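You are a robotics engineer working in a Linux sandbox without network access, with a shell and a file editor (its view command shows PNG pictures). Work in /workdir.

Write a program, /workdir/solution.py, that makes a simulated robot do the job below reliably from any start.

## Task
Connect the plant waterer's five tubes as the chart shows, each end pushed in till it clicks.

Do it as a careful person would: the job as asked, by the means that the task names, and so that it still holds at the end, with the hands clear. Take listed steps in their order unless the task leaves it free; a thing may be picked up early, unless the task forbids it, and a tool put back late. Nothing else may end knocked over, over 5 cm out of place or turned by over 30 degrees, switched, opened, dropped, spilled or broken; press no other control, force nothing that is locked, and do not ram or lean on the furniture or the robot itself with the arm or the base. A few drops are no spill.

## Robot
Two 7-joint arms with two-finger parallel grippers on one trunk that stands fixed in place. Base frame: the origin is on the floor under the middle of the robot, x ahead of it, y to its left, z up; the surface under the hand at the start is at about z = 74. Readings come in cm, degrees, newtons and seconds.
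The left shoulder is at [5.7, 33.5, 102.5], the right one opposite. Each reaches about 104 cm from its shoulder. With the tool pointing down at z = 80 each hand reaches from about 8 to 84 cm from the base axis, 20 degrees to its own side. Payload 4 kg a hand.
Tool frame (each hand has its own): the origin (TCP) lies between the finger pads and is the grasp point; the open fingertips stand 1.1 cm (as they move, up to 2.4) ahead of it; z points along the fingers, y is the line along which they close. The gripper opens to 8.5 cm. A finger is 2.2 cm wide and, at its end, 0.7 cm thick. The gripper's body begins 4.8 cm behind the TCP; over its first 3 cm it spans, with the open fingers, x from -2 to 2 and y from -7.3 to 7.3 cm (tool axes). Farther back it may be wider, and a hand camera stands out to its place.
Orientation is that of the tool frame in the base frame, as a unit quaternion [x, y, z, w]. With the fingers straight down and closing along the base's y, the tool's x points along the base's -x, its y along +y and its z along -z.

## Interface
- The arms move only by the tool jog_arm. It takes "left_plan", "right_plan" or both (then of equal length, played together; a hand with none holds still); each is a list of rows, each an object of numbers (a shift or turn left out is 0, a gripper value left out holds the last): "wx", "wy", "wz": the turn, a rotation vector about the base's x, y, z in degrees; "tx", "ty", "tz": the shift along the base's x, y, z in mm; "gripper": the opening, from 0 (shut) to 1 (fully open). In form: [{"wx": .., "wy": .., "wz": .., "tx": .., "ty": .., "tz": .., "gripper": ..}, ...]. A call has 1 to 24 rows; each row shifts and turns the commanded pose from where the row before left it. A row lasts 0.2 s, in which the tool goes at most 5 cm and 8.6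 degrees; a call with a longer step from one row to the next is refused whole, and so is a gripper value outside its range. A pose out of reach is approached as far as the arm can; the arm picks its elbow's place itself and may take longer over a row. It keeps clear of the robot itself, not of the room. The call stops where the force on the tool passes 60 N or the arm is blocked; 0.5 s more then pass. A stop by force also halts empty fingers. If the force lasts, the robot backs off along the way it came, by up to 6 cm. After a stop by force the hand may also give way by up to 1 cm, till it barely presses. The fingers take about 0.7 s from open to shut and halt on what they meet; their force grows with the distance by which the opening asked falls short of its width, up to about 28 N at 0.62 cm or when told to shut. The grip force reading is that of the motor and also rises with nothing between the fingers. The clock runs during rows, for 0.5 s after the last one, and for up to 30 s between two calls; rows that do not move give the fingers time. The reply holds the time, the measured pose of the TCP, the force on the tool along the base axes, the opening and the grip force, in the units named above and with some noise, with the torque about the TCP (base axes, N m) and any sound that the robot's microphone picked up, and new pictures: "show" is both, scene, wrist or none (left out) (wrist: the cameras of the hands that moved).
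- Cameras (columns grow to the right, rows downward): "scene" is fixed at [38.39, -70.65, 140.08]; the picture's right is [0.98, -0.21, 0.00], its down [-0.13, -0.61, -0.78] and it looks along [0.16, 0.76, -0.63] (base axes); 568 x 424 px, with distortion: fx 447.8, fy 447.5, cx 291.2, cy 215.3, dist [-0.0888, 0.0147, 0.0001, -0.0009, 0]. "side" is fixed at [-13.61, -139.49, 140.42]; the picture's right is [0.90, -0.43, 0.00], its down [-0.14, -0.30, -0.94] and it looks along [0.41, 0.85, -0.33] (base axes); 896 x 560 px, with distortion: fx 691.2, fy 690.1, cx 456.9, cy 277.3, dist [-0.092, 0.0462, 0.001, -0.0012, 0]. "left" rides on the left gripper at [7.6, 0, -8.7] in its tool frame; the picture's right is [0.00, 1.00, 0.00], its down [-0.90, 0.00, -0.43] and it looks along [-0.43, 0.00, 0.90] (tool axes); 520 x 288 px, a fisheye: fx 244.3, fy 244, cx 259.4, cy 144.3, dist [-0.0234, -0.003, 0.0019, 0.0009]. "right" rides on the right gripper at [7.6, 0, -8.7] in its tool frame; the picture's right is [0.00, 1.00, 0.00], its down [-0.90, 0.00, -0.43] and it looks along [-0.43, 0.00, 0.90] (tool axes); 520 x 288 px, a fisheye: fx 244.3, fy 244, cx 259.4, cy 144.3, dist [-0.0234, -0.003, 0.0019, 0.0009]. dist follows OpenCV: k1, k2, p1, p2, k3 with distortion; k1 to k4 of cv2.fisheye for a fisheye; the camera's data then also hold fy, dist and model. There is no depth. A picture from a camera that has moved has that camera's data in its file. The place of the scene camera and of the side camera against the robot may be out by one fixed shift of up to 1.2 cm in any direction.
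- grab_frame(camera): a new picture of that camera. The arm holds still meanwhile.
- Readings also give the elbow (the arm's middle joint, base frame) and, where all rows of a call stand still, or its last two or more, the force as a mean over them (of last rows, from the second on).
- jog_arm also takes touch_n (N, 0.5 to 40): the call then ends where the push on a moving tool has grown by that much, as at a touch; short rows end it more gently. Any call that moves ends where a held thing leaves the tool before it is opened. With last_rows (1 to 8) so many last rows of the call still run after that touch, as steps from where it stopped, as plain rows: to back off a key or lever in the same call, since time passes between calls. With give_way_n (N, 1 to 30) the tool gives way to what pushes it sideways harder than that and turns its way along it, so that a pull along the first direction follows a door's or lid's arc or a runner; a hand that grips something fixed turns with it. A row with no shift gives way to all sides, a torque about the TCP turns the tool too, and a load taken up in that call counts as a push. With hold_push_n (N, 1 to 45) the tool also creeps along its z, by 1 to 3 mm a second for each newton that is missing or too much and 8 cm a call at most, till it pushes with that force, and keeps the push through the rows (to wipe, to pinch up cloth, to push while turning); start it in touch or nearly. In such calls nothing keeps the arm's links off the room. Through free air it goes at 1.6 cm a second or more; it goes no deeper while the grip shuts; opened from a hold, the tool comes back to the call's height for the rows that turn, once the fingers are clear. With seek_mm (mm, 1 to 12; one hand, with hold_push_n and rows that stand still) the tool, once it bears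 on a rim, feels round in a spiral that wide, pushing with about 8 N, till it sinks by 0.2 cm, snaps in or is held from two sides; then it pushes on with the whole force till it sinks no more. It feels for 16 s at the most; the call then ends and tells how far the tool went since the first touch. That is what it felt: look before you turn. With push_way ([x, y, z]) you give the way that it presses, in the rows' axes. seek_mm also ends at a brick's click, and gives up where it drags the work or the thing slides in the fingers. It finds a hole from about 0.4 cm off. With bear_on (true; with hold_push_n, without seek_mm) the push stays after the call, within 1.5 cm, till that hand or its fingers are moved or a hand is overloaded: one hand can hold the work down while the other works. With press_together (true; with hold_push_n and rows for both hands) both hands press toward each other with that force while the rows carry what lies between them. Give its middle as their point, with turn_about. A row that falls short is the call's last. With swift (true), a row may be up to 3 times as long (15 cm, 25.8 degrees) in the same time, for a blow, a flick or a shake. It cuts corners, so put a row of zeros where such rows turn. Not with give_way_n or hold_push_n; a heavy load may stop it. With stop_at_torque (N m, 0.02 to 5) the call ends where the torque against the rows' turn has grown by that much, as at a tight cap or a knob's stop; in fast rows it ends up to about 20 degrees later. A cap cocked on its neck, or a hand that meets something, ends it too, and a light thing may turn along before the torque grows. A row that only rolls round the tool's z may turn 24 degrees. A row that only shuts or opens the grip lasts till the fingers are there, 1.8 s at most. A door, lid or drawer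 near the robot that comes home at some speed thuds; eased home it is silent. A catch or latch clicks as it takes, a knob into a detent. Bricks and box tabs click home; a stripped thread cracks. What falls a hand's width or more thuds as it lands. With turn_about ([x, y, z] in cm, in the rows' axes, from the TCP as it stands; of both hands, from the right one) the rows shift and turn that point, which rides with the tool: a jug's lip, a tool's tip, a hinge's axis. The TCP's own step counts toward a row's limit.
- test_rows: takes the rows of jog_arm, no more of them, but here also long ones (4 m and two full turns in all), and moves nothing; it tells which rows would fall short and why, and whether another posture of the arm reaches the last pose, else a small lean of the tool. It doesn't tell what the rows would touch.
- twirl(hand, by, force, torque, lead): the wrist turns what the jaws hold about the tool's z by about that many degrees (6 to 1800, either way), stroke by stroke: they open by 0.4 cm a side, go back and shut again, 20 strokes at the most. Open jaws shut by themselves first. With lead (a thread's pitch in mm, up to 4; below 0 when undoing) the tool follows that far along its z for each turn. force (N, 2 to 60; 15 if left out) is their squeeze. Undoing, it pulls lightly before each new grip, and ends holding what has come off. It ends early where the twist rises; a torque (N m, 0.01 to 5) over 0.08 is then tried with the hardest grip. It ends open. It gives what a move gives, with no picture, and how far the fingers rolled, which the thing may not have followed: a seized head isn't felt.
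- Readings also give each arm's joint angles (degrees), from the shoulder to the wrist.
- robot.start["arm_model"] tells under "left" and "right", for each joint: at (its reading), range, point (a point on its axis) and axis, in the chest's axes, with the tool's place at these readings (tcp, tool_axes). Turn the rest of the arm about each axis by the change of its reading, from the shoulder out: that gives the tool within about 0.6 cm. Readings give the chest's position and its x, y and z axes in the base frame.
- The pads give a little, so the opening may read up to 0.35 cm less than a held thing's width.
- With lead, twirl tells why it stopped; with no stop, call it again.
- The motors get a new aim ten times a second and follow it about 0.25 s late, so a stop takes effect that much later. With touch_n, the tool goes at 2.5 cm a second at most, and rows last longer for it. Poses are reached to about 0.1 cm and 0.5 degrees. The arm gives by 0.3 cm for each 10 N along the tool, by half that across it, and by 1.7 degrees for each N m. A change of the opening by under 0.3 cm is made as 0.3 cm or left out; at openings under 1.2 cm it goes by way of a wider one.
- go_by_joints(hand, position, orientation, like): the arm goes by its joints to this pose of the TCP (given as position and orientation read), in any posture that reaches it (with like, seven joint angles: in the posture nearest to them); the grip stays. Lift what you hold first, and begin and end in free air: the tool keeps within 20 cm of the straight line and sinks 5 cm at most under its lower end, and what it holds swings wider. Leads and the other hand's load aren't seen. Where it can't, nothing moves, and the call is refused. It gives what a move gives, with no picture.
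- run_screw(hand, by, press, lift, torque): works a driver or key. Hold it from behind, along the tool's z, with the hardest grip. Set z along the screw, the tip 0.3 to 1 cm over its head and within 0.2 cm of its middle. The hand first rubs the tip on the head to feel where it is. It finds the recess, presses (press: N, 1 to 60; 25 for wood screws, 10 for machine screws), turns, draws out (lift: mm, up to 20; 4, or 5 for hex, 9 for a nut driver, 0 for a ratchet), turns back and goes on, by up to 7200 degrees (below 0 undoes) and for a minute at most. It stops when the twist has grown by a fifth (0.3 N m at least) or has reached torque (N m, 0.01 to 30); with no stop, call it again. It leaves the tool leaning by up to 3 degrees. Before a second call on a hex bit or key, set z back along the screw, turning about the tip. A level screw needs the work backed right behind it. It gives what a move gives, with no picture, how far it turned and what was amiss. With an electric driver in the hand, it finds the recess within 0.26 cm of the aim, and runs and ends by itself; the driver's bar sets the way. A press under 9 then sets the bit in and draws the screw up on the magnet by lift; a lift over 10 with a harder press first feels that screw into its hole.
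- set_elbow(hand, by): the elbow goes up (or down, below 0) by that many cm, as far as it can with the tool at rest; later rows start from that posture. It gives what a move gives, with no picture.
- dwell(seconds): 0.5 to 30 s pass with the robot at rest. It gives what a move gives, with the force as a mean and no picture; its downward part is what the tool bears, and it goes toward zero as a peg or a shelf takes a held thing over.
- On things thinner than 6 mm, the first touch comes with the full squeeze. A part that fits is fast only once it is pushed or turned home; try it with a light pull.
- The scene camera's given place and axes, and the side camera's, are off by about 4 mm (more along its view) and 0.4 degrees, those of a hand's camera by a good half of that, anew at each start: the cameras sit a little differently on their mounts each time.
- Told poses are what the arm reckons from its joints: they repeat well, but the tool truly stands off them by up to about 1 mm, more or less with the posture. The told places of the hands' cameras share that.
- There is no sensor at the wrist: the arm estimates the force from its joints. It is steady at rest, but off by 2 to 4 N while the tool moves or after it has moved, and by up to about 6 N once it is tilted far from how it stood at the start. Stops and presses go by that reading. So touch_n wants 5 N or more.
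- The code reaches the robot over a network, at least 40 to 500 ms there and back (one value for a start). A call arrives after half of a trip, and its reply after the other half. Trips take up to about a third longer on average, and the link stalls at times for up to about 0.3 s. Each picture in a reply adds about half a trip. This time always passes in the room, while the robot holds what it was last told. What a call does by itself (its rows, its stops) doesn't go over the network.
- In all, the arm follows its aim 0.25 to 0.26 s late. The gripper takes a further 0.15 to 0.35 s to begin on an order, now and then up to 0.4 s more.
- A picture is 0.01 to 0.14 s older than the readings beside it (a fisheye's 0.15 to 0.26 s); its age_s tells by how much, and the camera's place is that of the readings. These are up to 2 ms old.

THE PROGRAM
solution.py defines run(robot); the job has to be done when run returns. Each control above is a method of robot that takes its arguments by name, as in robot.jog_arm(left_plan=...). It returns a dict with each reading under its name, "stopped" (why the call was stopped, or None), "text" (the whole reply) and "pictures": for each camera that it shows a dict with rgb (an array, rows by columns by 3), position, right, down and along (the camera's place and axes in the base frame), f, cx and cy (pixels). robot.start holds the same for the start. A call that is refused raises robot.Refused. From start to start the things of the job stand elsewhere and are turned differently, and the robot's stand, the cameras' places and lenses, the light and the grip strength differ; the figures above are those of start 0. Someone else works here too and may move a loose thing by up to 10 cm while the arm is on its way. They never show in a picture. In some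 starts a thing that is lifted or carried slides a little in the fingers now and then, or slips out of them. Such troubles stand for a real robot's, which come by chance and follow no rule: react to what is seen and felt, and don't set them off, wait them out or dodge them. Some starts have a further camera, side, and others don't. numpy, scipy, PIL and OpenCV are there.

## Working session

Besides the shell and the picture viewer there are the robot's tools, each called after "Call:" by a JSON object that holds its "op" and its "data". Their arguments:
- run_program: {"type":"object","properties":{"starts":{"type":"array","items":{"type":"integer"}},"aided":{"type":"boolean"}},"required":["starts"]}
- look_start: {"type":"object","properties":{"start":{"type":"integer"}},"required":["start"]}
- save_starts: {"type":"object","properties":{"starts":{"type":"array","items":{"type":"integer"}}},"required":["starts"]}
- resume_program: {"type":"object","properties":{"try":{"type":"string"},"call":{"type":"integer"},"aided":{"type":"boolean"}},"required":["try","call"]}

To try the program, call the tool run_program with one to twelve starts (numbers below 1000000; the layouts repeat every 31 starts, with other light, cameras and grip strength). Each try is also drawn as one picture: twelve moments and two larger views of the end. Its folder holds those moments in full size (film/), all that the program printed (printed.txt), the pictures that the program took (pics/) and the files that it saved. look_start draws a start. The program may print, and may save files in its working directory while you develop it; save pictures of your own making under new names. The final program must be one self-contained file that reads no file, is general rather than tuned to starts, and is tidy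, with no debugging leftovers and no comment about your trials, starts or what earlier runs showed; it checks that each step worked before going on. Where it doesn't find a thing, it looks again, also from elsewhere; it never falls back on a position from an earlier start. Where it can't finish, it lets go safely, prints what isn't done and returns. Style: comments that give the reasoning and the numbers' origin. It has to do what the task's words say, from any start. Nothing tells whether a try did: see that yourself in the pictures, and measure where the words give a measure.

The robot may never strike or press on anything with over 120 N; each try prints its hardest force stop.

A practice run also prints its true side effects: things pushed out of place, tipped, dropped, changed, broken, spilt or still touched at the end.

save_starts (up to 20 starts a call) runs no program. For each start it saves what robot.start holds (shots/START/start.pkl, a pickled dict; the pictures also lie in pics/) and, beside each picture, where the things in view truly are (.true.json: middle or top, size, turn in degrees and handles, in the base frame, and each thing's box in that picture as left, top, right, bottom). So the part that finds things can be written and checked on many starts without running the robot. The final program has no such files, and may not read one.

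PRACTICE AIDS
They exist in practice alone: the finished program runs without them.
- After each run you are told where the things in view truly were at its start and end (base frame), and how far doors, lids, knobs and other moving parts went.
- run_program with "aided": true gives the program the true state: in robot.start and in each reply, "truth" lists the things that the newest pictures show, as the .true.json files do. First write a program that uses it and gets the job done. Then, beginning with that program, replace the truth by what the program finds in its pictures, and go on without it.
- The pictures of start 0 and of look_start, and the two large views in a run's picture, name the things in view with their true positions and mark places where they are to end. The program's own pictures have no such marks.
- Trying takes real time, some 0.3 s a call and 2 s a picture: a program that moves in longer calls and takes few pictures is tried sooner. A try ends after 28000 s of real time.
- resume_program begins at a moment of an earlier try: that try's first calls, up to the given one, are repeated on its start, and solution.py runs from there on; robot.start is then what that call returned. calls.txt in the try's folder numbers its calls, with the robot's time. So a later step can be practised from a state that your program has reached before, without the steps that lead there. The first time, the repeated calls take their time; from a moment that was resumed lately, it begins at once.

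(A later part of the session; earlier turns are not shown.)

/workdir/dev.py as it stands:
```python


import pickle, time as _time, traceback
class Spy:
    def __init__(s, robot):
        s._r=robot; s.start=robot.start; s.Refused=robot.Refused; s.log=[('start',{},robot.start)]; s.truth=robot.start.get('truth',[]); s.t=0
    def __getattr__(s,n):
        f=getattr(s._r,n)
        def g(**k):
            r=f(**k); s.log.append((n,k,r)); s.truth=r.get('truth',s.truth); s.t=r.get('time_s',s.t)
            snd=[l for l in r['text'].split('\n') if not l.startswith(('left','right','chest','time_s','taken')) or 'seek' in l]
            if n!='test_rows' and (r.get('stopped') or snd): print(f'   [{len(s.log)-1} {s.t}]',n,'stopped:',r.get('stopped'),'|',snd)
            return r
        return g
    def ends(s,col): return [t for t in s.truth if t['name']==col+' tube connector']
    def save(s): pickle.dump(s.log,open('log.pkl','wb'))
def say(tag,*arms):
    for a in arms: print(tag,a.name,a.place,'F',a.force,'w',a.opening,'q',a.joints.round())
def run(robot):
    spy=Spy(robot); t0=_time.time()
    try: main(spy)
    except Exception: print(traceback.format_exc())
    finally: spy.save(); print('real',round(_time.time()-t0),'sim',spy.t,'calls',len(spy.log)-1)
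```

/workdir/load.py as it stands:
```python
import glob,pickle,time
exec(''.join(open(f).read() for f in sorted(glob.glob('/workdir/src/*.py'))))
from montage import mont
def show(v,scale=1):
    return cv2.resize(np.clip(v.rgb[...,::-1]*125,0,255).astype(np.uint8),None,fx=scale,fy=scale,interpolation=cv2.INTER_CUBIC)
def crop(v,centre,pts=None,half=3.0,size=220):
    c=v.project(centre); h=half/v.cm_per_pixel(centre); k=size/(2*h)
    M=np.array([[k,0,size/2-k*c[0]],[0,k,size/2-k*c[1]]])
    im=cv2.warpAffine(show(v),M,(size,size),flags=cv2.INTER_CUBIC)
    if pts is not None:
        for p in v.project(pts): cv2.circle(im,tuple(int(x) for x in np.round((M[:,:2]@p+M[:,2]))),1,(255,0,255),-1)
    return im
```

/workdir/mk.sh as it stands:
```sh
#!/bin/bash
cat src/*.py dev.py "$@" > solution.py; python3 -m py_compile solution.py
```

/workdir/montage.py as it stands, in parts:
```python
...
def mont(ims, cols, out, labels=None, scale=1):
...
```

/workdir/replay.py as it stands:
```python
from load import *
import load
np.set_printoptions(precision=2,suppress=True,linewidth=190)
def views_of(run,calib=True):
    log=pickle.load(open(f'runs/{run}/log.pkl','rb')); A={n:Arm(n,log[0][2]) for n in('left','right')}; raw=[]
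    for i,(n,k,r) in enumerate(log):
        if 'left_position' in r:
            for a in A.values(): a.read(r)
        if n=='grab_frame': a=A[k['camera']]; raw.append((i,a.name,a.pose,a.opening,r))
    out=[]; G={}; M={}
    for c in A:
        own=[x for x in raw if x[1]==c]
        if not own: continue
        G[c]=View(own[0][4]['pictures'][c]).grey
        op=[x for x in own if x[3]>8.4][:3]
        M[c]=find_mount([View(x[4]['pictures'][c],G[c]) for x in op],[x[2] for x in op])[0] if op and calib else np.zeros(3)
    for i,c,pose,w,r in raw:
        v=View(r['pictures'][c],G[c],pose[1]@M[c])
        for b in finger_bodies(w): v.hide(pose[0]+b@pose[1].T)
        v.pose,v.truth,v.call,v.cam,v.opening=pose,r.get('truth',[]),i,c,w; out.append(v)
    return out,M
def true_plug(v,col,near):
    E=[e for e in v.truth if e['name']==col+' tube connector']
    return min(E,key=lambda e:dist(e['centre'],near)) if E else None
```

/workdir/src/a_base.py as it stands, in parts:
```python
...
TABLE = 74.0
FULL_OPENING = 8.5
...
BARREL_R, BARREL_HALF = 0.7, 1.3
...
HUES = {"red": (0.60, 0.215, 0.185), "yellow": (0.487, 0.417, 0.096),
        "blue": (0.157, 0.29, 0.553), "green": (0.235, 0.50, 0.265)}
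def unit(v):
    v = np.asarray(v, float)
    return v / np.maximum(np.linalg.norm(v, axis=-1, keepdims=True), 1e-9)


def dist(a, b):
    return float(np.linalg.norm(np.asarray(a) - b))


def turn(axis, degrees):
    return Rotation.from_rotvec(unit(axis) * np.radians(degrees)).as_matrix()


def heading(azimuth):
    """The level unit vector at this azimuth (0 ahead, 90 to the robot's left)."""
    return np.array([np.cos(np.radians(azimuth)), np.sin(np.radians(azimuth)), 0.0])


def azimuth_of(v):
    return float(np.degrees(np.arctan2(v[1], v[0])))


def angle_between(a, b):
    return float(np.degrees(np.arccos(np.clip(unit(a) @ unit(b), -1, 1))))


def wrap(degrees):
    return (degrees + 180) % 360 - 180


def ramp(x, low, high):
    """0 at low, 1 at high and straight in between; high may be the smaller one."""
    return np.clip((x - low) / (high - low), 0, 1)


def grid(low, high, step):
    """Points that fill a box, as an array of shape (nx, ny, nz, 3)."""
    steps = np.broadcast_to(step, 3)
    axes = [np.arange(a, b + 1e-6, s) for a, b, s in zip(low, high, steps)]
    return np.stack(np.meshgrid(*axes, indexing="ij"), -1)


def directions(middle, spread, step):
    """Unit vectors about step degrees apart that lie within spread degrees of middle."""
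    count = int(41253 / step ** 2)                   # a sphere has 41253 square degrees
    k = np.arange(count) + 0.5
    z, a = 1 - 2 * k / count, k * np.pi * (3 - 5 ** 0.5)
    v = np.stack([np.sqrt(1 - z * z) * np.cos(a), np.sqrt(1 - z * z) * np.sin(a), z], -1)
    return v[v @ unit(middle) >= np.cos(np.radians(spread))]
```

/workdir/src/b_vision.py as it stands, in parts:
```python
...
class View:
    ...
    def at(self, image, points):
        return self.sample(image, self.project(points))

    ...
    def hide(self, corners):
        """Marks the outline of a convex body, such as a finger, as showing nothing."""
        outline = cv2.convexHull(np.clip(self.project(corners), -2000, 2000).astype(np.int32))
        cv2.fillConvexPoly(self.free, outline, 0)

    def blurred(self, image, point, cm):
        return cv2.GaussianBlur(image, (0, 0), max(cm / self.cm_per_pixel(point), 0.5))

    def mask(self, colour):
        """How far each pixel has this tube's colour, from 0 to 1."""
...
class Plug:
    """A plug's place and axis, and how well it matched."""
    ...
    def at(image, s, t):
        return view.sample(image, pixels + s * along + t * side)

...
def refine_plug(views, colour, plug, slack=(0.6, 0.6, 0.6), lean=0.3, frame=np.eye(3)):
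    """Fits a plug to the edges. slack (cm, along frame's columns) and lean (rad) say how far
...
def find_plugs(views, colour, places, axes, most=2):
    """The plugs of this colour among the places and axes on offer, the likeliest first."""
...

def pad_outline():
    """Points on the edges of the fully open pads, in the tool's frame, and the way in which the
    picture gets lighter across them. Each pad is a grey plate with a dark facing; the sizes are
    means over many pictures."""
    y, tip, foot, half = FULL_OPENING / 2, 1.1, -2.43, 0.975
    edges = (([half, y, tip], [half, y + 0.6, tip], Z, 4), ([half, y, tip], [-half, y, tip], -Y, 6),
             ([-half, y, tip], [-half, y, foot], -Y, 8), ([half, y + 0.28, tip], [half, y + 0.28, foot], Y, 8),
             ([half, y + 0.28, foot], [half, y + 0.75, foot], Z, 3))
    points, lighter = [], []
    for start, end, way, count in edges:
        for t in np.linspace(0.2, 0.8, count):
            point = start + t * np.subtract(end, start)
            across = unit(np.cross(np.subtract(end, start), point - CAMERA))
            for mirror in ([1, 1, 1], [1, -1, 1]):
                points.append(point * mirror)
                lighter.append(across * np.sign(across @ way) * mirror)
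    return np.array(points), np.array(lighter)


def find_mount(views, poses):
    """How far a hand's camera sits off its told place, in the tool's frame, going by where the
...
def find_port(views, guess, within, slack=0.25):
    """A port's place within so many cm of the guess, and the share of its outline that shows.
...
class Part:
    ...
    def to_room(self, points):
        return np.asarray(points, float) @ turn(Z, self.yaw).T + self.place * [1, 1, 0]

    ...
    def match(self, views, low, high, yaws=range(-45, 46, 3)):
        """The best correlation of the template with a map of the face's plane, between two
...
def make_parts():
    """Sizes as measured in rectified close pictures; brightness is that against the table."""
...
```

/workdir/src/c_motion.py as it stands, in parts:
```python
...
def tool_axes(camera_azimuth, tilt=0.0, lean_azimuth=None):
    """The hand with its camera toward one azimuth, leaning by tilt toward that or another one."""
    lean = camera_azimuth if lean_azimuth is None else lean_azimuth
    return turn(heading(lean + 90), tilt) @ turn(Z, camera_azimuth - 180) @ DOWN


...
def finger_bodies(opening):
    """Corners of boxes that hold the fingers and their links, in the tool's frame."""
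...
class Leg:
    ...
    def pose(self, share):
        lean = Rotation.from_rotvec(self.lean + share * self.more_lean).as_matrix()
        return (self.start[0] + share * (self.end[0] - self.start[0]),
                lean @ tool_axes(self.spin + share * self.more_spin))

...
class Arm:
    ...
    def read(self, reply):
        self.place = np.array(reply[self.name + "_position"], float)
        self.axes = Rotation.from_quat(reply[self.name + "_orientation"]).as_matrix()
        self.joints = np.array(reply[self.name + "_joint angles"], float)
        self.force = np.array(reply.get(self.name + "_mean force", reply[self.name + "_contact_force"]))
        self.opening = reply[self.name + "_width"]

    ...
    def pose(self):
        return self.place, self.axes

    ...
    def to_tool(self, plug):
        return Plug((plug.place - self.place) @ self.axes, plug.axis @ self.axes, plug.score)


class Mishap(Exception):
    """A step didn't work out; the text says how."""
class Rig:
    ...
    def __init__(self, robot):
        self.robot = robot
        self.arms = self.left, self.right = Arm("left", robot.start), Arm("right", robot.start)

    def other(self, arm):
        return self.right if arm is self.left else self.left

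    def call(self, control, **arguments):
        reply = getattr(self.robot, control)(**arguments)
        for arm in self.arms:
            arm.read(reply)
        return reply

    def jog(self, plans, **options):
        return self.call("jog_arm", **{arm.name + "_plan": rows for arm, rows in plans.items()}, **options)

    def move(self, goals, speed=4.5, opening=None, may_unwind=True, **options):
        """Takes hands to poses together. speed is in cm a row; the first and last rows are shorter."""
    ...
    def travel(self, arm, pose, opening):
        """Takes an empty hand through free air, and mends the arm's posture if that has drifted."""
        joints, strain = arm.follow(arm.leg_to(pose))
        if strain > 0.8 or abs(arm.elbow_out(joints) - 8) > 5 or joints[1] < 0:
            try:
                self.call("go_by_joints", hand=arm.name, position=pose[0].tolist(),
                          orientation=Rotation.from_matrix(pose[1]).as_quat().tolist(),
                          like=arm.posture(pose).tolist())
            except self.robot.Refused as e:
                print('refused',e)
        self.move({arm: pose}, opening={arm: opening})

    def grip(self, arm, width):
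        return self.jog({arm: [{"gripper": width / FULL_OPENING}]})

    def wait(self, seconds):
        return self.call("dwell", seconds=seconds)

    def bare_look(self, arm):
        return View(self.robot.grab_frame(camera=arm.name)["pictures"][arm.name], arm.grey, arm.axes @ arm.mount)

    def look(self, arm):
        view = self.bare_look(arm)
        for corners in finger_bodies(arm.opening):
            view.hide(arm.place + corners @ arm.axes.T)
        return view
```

View /workdir/tmp/a.png

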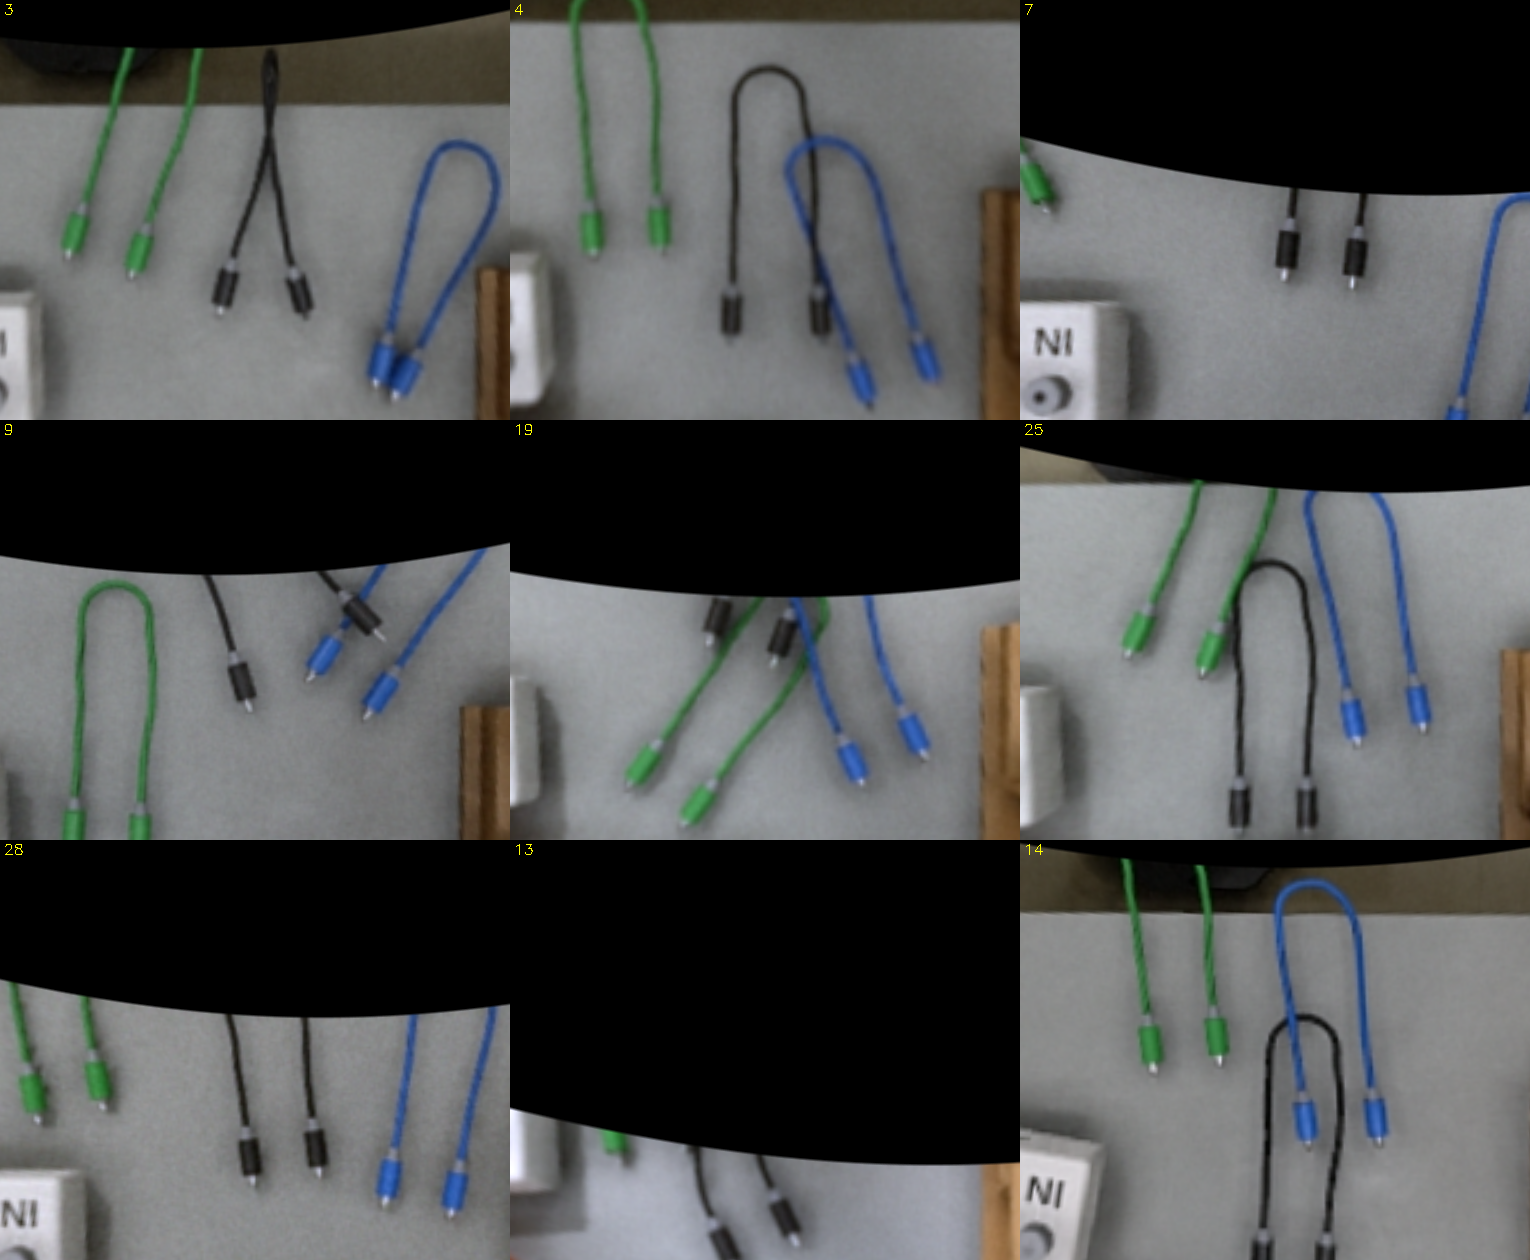

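```bash
cd /workdir && cat > t19.py <<'EOF'
from replay import *
ims=[];lab=[]
for run,col,idx in(('008_start2','green',(12,13,21,22,24,26,27,30)),('008_start6','black',(12,13,22,26)),('008_start0','red',(12,13))):
    V,M=views_of(run)
    for j in idx:
        v=V[j]; c=v.pose[0]+v.pose[1]@[0,0,2]
        e=true_plug(v,col,c); t=(e['centre']-v.pose[0])@v.pose[1]
        ims.append(crop(v,c,None,3.2,300)); lab.append(f'{run[-1]} {j} {t.round(2)}')
mont(ims,5,'tmp/a.png',lab,1.0)
EOF
python3 t19.py
```

```text
(no output)
```

View /workdir/tmp/a.png

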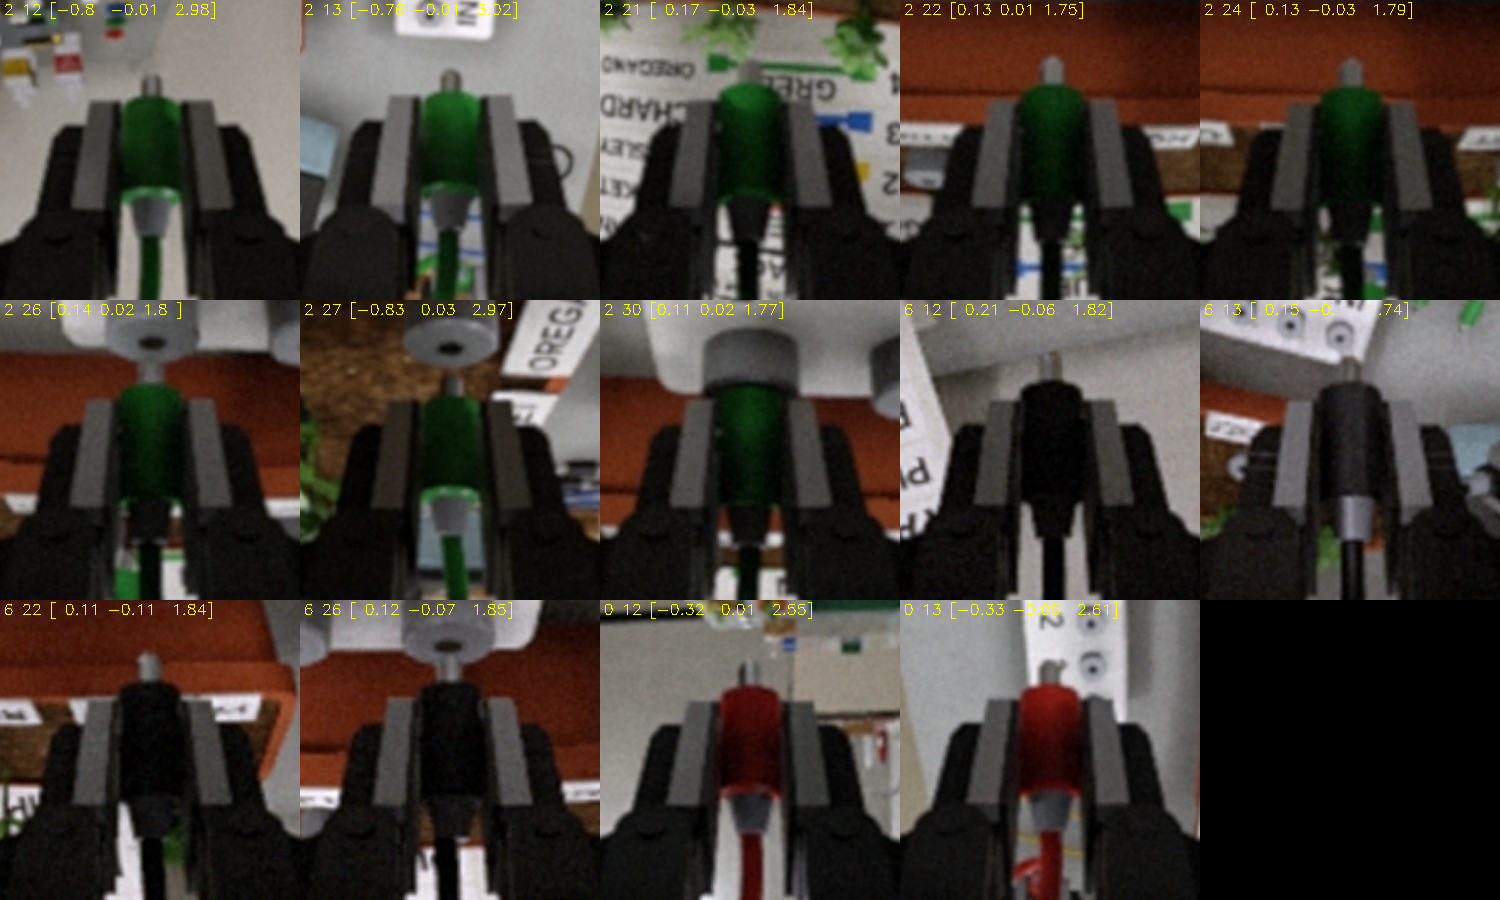

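```bash
cd /workdir && sed -n 62,70p runs/008_start2/calls.txt | cut -c1-200; cat > solution.py <<'EOF'
import numpy as np
np.set_printoptions(precision=2,suppress=True,linewidth=170)
def run(robot):
    def jog(rows,**k): return robot.jog_arm(left_plan=rows,**k)
    r=jog([{},{}]); p0=np.array(r['left_position']); f0=np.array(r['left_contact_force'])
    def rep(tag,r):
        extra=[l for l in r['text'].split('\n') if not l.startswith(('left_','right_','chest','time_s'))]
        print(tag,r['time_s'],np.array(r['left_position'])-p0-[0,0,-0.3],np.array(r['left_contact_force'])-f0,r['left_width'],extra)
    def goto(p):
        for _ in range(2):
            r=jog([{}]); d=(p-np.array(r['left_position']))*10
            r=jog([dict(tx=d[0]/2,ty=d[1]/2,tz=d[2]/2)]*2)
        return r
    for off in ((0,0),(0.15,0),(0.3,0),(-0.3,0),(0,0.3),(0.45,0),(0,-0.45),(-0.6,0)):
        goto(p0+[*off,0])
        r=jog([{'tz':-1.5}]*7+[{},{}]); rep(f'off {off}',r)
        r=jog([{'tz':3.5}]*3)
    goto(p0+[0.3,0.4,-0.1])
    r=jog([{}]*4,hold_push_n=24,seek_mm=7,push_way=[0,0,-1]); rep('seek',r)
    r=jog([{},{},{}]); rep('after',r)
    for k in range(7):
        r=jog([{'tz':2.0},{},{}]); rep('up',r)
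        if r['left_contact_force'][2]-f0[2]<-8 or r['stopped']: break
EOF
```

```text
62 87.6 s grab_frame
63 89.6 s jog_arm
64 90.7 s jog_arm
65 90.8 s grab_frame
66 91.0 s grab_frame
67 92.4 s dwell
68 93.6 s jog_arm
69 94.9 s jog_arm
70 96.2 s jog_arm
```

Call:
{"op": "resume_program", "data": {"try": "008_start2", "call": 66, "aided": true}}

```text
start 2: the program ran to its end; ended at 176 s after 62 calls; force stops 0; side effects: wt green tube a is still touched; wt green tube b is still touched; picture: runs/009_start2/film.png
truly, at the start (base frame, cm): blue tube middle [38.9, 27.1, 74.4]; blue tube connector middle [48.5, 28.1, 74.7], turned -98.0 degrees; blue tube connector middle [48.0, 23.7, 74.7], turned -97.0 degrees; black tube middle [36.5, 17.7, 74.4]; black tube connector middle [45.9, 20.2, 74.7], turned -89.0 degrees; black tube connector middle [46.0, 15.7, 74.7], turned -89.0 degrees; green tube middle [35.5, 8.1, 74.4]; green tube connector middle [44.7, 11.3, 74.7], turned -84.0 degrees; green tube connector middle [45.1, 6.9, 74.7], turned -84.0 degrees; red tube middle [38.7, -24.2, 74.4]; red tube connector middle [47.8, -20.7, 74.7], turned -83.0 degrees; red tube connector middle [48.3, -25.1, 74.7], turned -83.0 degrees; yellow tube middle [27.8, -37.8, 74.3]; yellow tube connector middle [36.3, -33.2, 74.7], turned -75.0 degrees; yellow tube connector middle [37.4, -37.4, 74.7], turned -75.0 degrees; sealed water tank middle [58.9, 18.7, 79.6], turned -103.0 degrees
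truly, at the end (base frame, cm): blue tube middle [38.9, 27.1, 74.4]; blue tube connector middle [48.5, 28.1, 74.7], turned -98.0 degrees; blue tube connector middle [48.0, 23.7, 74.7], turned -97.0 degrees; black tube middle [36.5, 17.7, 74.4]; black tube connector middle [45.9, 20.2, 74.7], turned -89.0 degrees; black tube connector middle [46.0, 15.7, 74.7], turned -89.0 degrees; green tube middle [52.4, -14.7, 91.9]; green tube connector middle [59.2, -14.8, 83.9], turned 76.0 degrees; green tube connector middle [45.8, -14.4, 82.5], turned 99.0 degrees; red tube middle [38.7, -24.2, 74.4]; red tube connector middle [47.8, -20.7, 74.7], turned -83.0 degrees; red tube connector middle [48.3, -25.1, 74.7], turned -83.0 degrees; yellow tube middle [27.8, -37.8, 74.3]; yellow tube connector middle [36.3, -33.2, 74.7], turned -75.0 degrees; yellow tube connector middle [37.4, -37.4, 74.7], turned -75.0 degrees; herb trough middle [60.9, -11.9, 79.6], turned -90.0 degrees
off (0, 0) 98.5 [-0.03 -0.01 -0.36] [-1.5  2.6  7.7] 1.39 ["left joints allow a turn about the tool's z of: [110.0, -290.0]"]
off (0.15, 0) 106.2 [ 0.04  0.   -0.35] [-3.6  2.5  8.1] 1.39 ["left joints allow a turn about the tool's z of: [110.0, -300.0]"]
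off (0.3, 0) 113.9 [ 0.26  0.05 -0.17] [-2.4  3.2 10.9] 1.39 ["left joints allow a turn about the tool's z of: [110.0, -300.0]"]
off (-0.3, 0) 121.5 [-0.33  0.01 -0.11] [-2.4  3.2 11.1] 1.39 ["left joints allow a turn about the tool's z of: [110.0, -290.0]"]
off (0, 0.3) 129.1 [ 0.03  0.38 -0.1 ] [-2.8  2.9 11.3] 1.39 ["left joints allow a turn about the tool's z of: [110.0, -300.0]"]
off (0.45, 0) 136.7 [ 0.39 -0.05 -0.09] [-3.6  4.  13.2] 1.39 ["left joints allow a turn about the tool's z of: [110.0, -300.0]"]
off (0, -0.45) 144.3 [-0.06 -0.48 -0.1 ] [-3.2  2.4 10.1] 1.39 ["left joints allow a turn about the tool's z of: [110.0, -300.0]"]
off (-0.6, 0) 151.9 [-0.65 -0.04 -0.15] [-2.2  3.5 10.5] 1.39 ["left joints allow a turn about the tool's z of: [110.0, -290.0]"]
seek 165.4 [ 0.09 -0.02 -0.69] [0.6 0.6 1. ] 1.39 ["left joints allow a turn about the tool's z of: [110.0, -290.0]", 'the left tool went since the first touch: [-0.21, -0.42, -0.58]', 'stopped in row 4 (left hand): it sank and bears again, or is held from two sides; the commanded pose is now the measured one']
after 166.7 [ 0.09 -0.02 -0.68] [0.1 1.  0.8] 1.39 ["left joints allow a turn about the tool's z of: [110.0, -290.0]"]
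up 168.0 [ 0.1  -0.02 -0.64] [ 0.1  0.  -3.5] 1.39 ["left joints allow a turn about the tool's z of: [110.0, -290.0]"]
up 169.4 [ 0.14 -0.04 -0.24] [-0.9  0.7  1. ] 1.39 ["left joints allow a turn about the tool's z of: [110.0, -290.0]"]
up 170.6 [ 0.15  0.   -0.11] [ 0.   0.5 -0.1] 1.39 ["left joints allow a turn about the tool's z of: [110.0, -290.0]"]
up 171.9 [ 0.14 -0.02  0.1 ] [-0.4  0.3 -0.4] 1.39 ["left joints allow a turn about the tool's z of: [110.0, -290.0]"]
up 173.1 [ 0.15 -0.03  0.3 ] [ 0.7  0.5 -0.4] 1.39 ["left joints allow a turn about the tool's z of: [110.0, -290.0]"]
up 174.4 [ 0.14 -0.03  0.49] [0.9 0.4 0.1] 1.39 ["left joints allow a turn about the tool's z of: [110.0, -290.0]"]
up 175.7 [ 0.15 -0.01  0.69] [-0.4 -0.2 -0.9] 1.39 ["left joints allow a turn about the tool's z of: [110.0, -290.0]"]
```

```bash
cd /workdir && python3 - <<'PY'
s=open('src/c_motion.py').read()
s=s.replace('''            except self.robot.Refused as e:
                print('refused',e)
''','''            except self.robot.Refused as refusal:
                dbg('refused', refusal)
                pass                # the rows below then take it there in its present posture
''')
s=s.replace('''        self.robot = robot
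        self.arms''','''        self.robot = robot
        self.clicks = 0
        self.arms''')
s=s.replace('''            arm.read(reply)
        return reply
''','''            arm.read(reply)
        self.clicks += any(line.startswith("heard") and ("snap" in line or "click" in line)
                           for line in reply["text"].splitlines())
        return reply
''')
open('src/c_motion.py','w').write(s)

s=open('src/b_vision.py').read()
s=s.replace('''def pad_outline():''','''def lies_under(view, colour, others, spots):
    """How clearly another tube crosses over this one: its colour shows in a gap of this one's line."""
    def thin(name):
        """Only lines count, so that the dark floor isn't taken for the black tube."""
        return view.mask(name) * ramp(view.blurred(view.mask(name), spots.mean(0), 1.2), 0.62, 0.45)

    own = thin(colour)
    cover = np.max([view.at(thin(name), spots) for name in others], axis=0) * (1 - view.at(own, spots))
    spots, cover = spots[cover > 0.4], cover[cover > 0.4]
    if not len(spots):
        return 0.0
    ways = np.array([heading(a) for a in range(0, 180, 6)])
    # Half the gap is 0.5 cm at a square crossing, and more at a shallow one or under a plug.
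    lines = [np.min([view.at(own, spots[:, None] + sign * (gap + step) * ways)
                     for sign in (1, -1) for step in (0, 0.4, 0.8)], axis=0).max(1) for gap in (0.5, 0.9, 1.4)]
    return float(np.minimum(np.max(lines, axis=0), cover).max())


def crowding(view, plug):
    """The share of the two fingers' footprints beside a lying plug that isn't bare table."""
    side = unit(np.cross(Z, plug.axis))
    spots = np.array([plug.place + s * plug.axis + sign * t * side - 0.3 * Z for sign in (1, -1)
                      for s in np.linspace(-1.2, 1.2, 9) for t in np.linspace(1.1, 2.3, 6)])
    tubes = np.max([view.at(view.mask(name), spots) for name in (*HUES, "black")], axis=0)
    colours = view.at(view.rgb, spots)
    tinted = ramp(np.ptp(colours, axis=1) / (colours.mean(1) + 0.1), 0.2, 0.4)
    return float(np.max([tubes, tinted, ramp(colours.mean(1), 1.35, 1.55)], axis=0).mean())


def pad_outline():''')
open('src/b_vision.py','w').write(s)

s=open('dev.py').read()
s=s.replace('''not l.startswith(('left','right','chest','time_s','taken')) or 'seek' in l]''','''not l.startswith(('left','right','chest','time_s','taken','stopped'))]''')
s=s[:s.index('def say')]+'''np.set_printoptions(precision=2,suppress=True,linewidth=220)
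SPY=None
def dbg(*a):
    print(f'[{len(SPY.log)-1} {SPY.t:.0f}s]',*[round(x,2) if isinstance(x,float) else x for x in a])
def true_near(col,p):
    E=SPY.ends(col)
    return np.array(min((e['centre'] for e in E),key=lambda c:dist(c,p))) if E else np.full(3,np.nan)
def true_held(col,arm): return (true_near(col,arm.place)-arm.place)@arm.axes
def state(*arms): return ' | '.join(f'{a.name[0]} {a.place} F{a.force} w{a.opening} q{a.joints.round().astype(int)}' for a in arms)
_run=run
def run(robot):
    global SPY
    SPY=spy=Spy(robot); t0=_time.time()
    try: _run(spy)
    except Exception: print(traceback.format_exc())
    finally: spy.save(); print(' '*2950); print('real',round(_time.time()-t0),'sim',spy.t,'calls',len(spy.log)-1)
'''
open('dev.py','w').write(s)
PY
cat > src/d_task.py <<'EOF'


# ---------------------------------------------------------------------------- the job

# The chart: each tube's port on the pump, the part and port at its far end, and the hand that
# serves the pump. The other hand comes from its own side, so the inner ports go first.
CHART = {"red": ("1", "trough", "ROCKET", "right"), "yellow": ("2", "trough", "PARSLEY", "right"),
         "green": ("4", "trough", "OREGANO", "left"), "blue": ("3", "trough", "CHARD", "left"),
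         "black": ("IN", "tank", "TANK", "right")}

SLANT = 35.0
HOLD = np.array([0.15, 0.0, 1.95])
ACROSS = Plug([0, 0, 2.0], -X)
LEVEL = np.array([heading(a) for a in range(0, 360, 10)])
LYING = TABLE + BARREL_R


def slant_pose(plug, azimuth, slant=SLANT):
    out = unit(heading(azimuth) - heading(azimuth) @ plug.axis * plug.axis)
    cos, sin = np.cos(np.radians(slant)), np.sin(np.radians(slant))
    x, z = sin * plug.axis + cos * out, cos * plug.axis - sin * out
    axes = np.column_stack([x, np.cross(z, x), z])
    return plug.place - axes @ HOLD, axes


def shifted(pose, offset):
    """The pose moved along its own axes."""
    return pose[0] + pose[1] @ offset, pose[1]


class Job(Rig):
    def __init__(self, robot):
        super().__init__(robot)
        self.parts = make_parts()
        self.todo = list(CHART)
        self.colour = self.near = self.far = None

    def choose(self, colour):
        self.colour = colour
        self.near = self.left if CHART[colour][3] == "left" else self.right
        self.far = self.other(self.near)

    def home(self, arm):
        return 180 - 5 * arm.side if arm is self.near else 92 * arm.side

    def survey(self):
        shots = {arm: [] for arm in self.arms}
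        for arm in self.arms:
            self.travel(arm, (np.array([38, 16 * arm.side, 109.0]), tool_axes(180)), FULL_OPENING)
        for tilt in (0, 22):
            self.move({arm: (np.array([38, 16 * arm.side, 109.0]), tool_axes(180, tilt)) for arm in self.arms})
            for arm in self.arms:
                shots[arm].append((self.bare_look(arm), arm.pose))
                arm.grey = shots[arm][0][0].grey
        views = []
        for arm in self.arms:
            arm.mount, share = find_mount(*zip(*shots[arm]))
            dbg('mount', arm.mount, share)
            for view, (place, axes) in shots[arm]:
                view.eye += axes @ arm.mount
                for corners in finger_bodies(FULL_OPENING):
                    view.hide(place + corners @ axes.T)
                views.append(view)
        pump = self.parts["pump"]
        score, pump.place, pump.yaw = pump.match(views, (25, -25), (65, 25))
        dbg('pump', score, pump.place, pump.yaw)
        for name, low, high in (("trough", (5, -16), (24, 8)), ("tank", (3, 10), (27, 36))):
            part = self.parts[name]
            score, part.place, part.yaw = part.match(views, pump.place[:2] + low, pump.place[:2] + high)
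            dbg(name, score, part.place, part.yaw)

    def park(self, arm):
        self.travel(arm, (np.array([42, 27 * arm.side, 114.0]), tool_axes(self.home(arm), 20)), FULL_OPENING)

    def look_over(self, arm):
        middle = self.parts["pump"].place * [1, 1, 0] + [0, 20 * arm.side, LYING]
        self.travel(arm, (middle + [-9, 0, 28], tool_axes(180)), FULL_OPENING)
        return self.look(arm), middle

    def next_tube(self):
        arm = self.right if self.todo[0] in ("red", "yellow") else self.left
        view, middle = self.look_over(arm)
        places = grid(middle - [22, 16, 0], middle + [18, 16, 0], 0.15).reshape(-1, 3)
        found = {c: find_plugs([view], c, places, LEVEL, 3) for c in self.todo}
        found = {c: plugs for c, plugs in found.items() if plugs and plugs[0].score > 0.6}
        if not found:
            raise Mishap("no plug in sight")
        under = {c: lies_under(view, c, [o for o in found if o != c], places - 0.3 * Z) if len(found) > 1 else 0
                 for c in found}
        dbg('found', {c: [(p.place[:2], round(p.score, 2), round(crowding(view, p), 2)) for p in found[c]] for c in found}, under)
        colour = min(found, key=lambda c: max(under[c], 0.45))
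        self.choose(colour)
        return arm, max(found[colour], key=lambda p: min(p.score, 0.9) - 1.5 * crowding(view, p))

    def pick_up(self, arm, plug):
        self.park(self.other(arm))
        pose, views = (plug.place + 2.0 * Z, tool_axes(azimuth_of(-plug.axis))), []
        self.move({arm: shifted(pose, [0, 0, -24])}, opening={arm: 2.8})
        for side in (2.5, -2.5):
            self.move({arm: shifted(pose, [0, side, -8])})
            views.append(self.look(arm))
        plugs = find_plugs(views, self.colour, grid(plug.place - [1.5, 1.5, 0.4], plug.place + [1.5, 1.5, 1.6], 0.15),
                           directions(plug.axis, 30, 8), 1)
        if not plugs:
            raise Mishap("the plug isn't where it was")
        plug = refine_plug(views, self.colour, plugs[0])
        if plug.place[2] < LYING + 0.25:
            plug = refine_plug(views, self.colour, Plug([*plugs[0].place[:2], LYING], plug.axis), (0.6, 0.6, 0.03))
        dbg('near', plugs[0].score, plug.place, plug.axis, plug.score, 'true', true_near(self.colour, plug.place))
        pose = np.r_[plug.place[:2], max(plug.place[2] - 0.3, LYING) + 2.0], tool_axes(azimuth_of(-plug.axis))
        self.move({arm: shifted(pose, [0, 0, -2.5])})
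        self.move({arm: pose}, speed=0.5, touch_n=12)
        self.grip(arm, 0)
        dbg('picked', state(arm), true_held(self.colour, arm))
        if not 1.2 < arm.opening < 1.6:
            self.grip(arm, 2.8)
            raise Mishap("the fingers missed the plug")
        arm.held = ACROSS
        self.move({arm: shifted(pose, [0, 0, -26])}, speed=3)
        self.move({arm: (np.array([40, 24 * arm.side, 120.0]), tool_axes(180 + 30 * arm.side, 20, 100 * arm.side))}, speed=3)

    def hanging_pose(self, holder):
        """The holder's pose, the point around which the free plug then hangs, and the way from
        there back toward the holder."""
        taker = self.other(holder)
        if holder.held is ACROSS:
            back = self.home(taker) - 90 * holder.side
            below = np.array([48.0, 0, 102.5]) if taker is self.far else np.array([52.0, 4 * holder.side, 102.5])
            return (below + 9.2 * heading(back) + 18.8 * Z, tool_axes(back + 180, 30, back)), below, back
        back = self.home(holder) + 10 * np.sign(wrap(self.home(taker) - self.home(holder)))
        below = np.array([47.0, 2 * taker.side, 102.5]) - 4.4 * heading(self.home(taker))
        return (below + 7.6 * heading(back) + 15 * Z, tool_axes(back, -3)), below, back

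    def take_hanging(self, arm):
        holder, azimuth, views = self.other(arm), self.home(arm), []
        pose, below, back = self.hanging_pose(holder)
        if dist(pose[0], holder.place) > 1:
            self.move({holder: pose}, speed=3)
        self.check_grips()
        for side in (4, -4):
            self.move({arm: shifted((below + 10.8 * heading(azimuth) + 10 * Z, tool_axes(azimuth, SLANT)), [0, side, 0])},
                      opening={arm: FULL_OPENING})
            if side > 0:
                self.wait(2.0)
            views.append(self.look(arm))
        dbg('viewed', state(*self.arms), true_held(self.colour, holder))
        self.check_grips()
        box = 4.5 + 3 * abs(heading(azimuth))
        plugs = find_plugs(views, self.colour, grid(below - box, below + box, 0.22), directions(0.32 * heading(back) - Z, 25, 8), 1)
        if not plugs:
            raise Mishap("the hanging plug isn't in sight")
        plug = refine_plug(views, self.colour, plugs[0])
        dbg('hanging', below, plugs[0].score, plug.place, plug.axis, plug.score, 'true', true_near(self.colour, plug.place))
        pose, views = slant_pose(plug, azimuth), []
        for side in (-2.5, 2.5):
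            self.move({arm: shifted(pose, [0, side, -6.5])})
            views.append(self.look(arm))
        plugs = find_plugs(views, self.colour, grid(plug.place - 1.2, plug.place + 1.2, 0.15), directions(plug.axis, 15, 5), 1)
        if not plugs:
            raise Mishap("the hanging plug has moved")
        plug = refine_plug(views, self.colour, plugs[0])
        dbg('close', plugs[0].score, plug.place, plug.axis, plug.score, 'true', true_near(self.colour, plug.place))
        pose = slant_pose(plug, azimuth)
        self.move({arm: shifted(pose, [0, 0, -5])}, opening={arm: 4.0})
        self.move({arm: pose}, speed=1.5)
        again = refine_plug([self.look(arm)], self.colour, plug, (0.5, 0.5, 0.5), 0.05)
        dbg('between', again.place - plug.place, again.score, 'true', true_near(self.colour, plug.place) - plug.place)
        held = arm.to_tool(plug)
        self.grip(arm, 0)
        arm.held = Plug(held.place * [1, 0, 1], held.axis * [1, 0, 1])
        dbg('took', state(arm), arm.held.place, 'true', true_held(self.colour, arm))
        self.check_grips()

    def let_hang(self, arm):
        holder = self.other(arm)
        pose, below, _ = self.hanging_pose(holder)
        out = heading(self.home(arm))
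        self.move({holder: pose, arm: (below + 11.5 * out + 5 * Z, arm.axes)}, speed=2, may_unwind=False)
        dbg('swap', state(*self.arms), true_held(self.colour, holder))
        self.check_grips()
        self.grip(arm, FULL_OPENING)
        arm.held = None
        clear = below + 16 * out + 12 * Z + (8 * arm.side * Y if arm is self.near else 0)
        self.move({arm: (clear, arm.axes)})
        self.move({arm: (clear, tool_axes(self.home(arm), 20))})

    def check_grips(self):
        for arm in self.arms:
            if arm.held and not 1.2 < arm.opening < 1.6:
                arm.held = None
                raise Mishap(f"the plug slipped from the {arm.name} hand")

    def over_port(self, arm, port, height, back=0.0):
        azimuth = 180 + self.parts["pump"].yaw if arm is self.near else 85 * arm.side
        axes = tool_axes(azimuth, SLANT)
        axis = axes @ arm.held.axis
        axes = turn(np.cross(axis, -Z), angle_between(axis, -Z)) @ axes
        return port + height * Z + back * heading(azimuth) - axes @ arm.held.tip, axes

    def plug_in(self):
        inlet, part, outlet, _ = CHART[self.colour]
        ports = {self.far: self.parts[part].port(outlet), self.near: self.parts["pump"].port(inlet)}
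        self.move({arm: self.over_port(arm, port, 100 - port[2], 1.5) for arm, port in ports.items()}, speed=2, may_unwind=False)
        dbg('over', state(*self.arms), *[true_held(self.colour, a) for a in self.arms])
        self.check_grips()
        for arm in ports:
            self.look(arm)
        views = {arm: [] for arm in ports}
        for side in (2, -2):
            self.move({arm: shifted(self.over_port(arm, port, 3.5, 1.5), [0, side, 0]) for arm, port in ports.items()},
                      speed=2, may_unwind=False)
            for arm in ports:
                views[arm].append(self.look(arm))
        for arm in ports:
            place, share = find_port(views[arm], ports[arm], 1.5)
            dbg('port', ports[arm], place, share)
            ports[arm] = place
        for height in (1.0, 0.3, 0.3):
            self.move({arm: self.over_port(arm, port, height) for arm, port in ports.items()}, speed=1, may_unwind=False)
        dbg('hover', state(*self.arms), *[true_held(self.colour, a) for a in self.arms])
        self.check_grips()
        for arm, port in ports.items():
            self.push_home(arm, port)
        for arm in ports:
            self.grip(arm, 3.0)
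            arm.held = None
        self.move({arm: shifted(arm.pose, [0, 0, -6]) for arm in ports}, speed=1.5)
        self.move({arm: (np.r_[arm.place[:2], 106.0], arm.axes) for arm in ports})

    def push_home(self, arm, port):
        clicks, rest = self.clicks, arm.force[2]
        for attempt in range(3):
            self.jog({arm: [{"tz": -2.0}] * 16}, touch_n=23)
            dbg('pushed', arm.name, arm.to_room(arm.held).tip - port, arm.force, rest, self.clicks - clicks, true_held(self.colour, arm))
            for _ in range(3):
                if arm.force[2] - rest > 5:
                    self.jog({arm: [{"tz": 0.2 * (arm.force[2] - rest - 2)}] * 3 + [{}, {}]})
                    dbg('eased', arm.to_room(arm.held).tip - port, arm.force)
            self.check_grips()
            if self.clicks > clicks:
                return
            self.jog({arm: [{}] * 4}, hold_push_n=12, seek_mm=6, push_way=[0, 0, -1])
            dbg('sought', arm.to_room(arm.held).tip - port, arm.force)
        raise Mishap("the plug didn't click")

    def connect(self):
        while True:
            holders = [arm for arm in self.arms if arm.held]
            if not holders:
                self.pick_up(*self.next_tube())
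            elif len(holders) == 1:
                self.take_hanging(self.other(holders[0]))
            elif any(arm.held is ACROSS for arm in holders):
                self.let_hang(next(arm for arm in holders if arm.held is ACROSS))
            else:
                self.plug_in()
                self.todo.remove(self.colour)
                dbg('DONE', self.colour)
                for arm in self.arms:
                    self.move({arm: (np.array([42, 22 * arm.side, 114.0]), arm.axes)})
                return


def run(robot):
    job = Job(robot)
    job.survey()
    while job.todo:
        job.connect()
EOF
./mk.sh && echo ok
```

```text
ok
```

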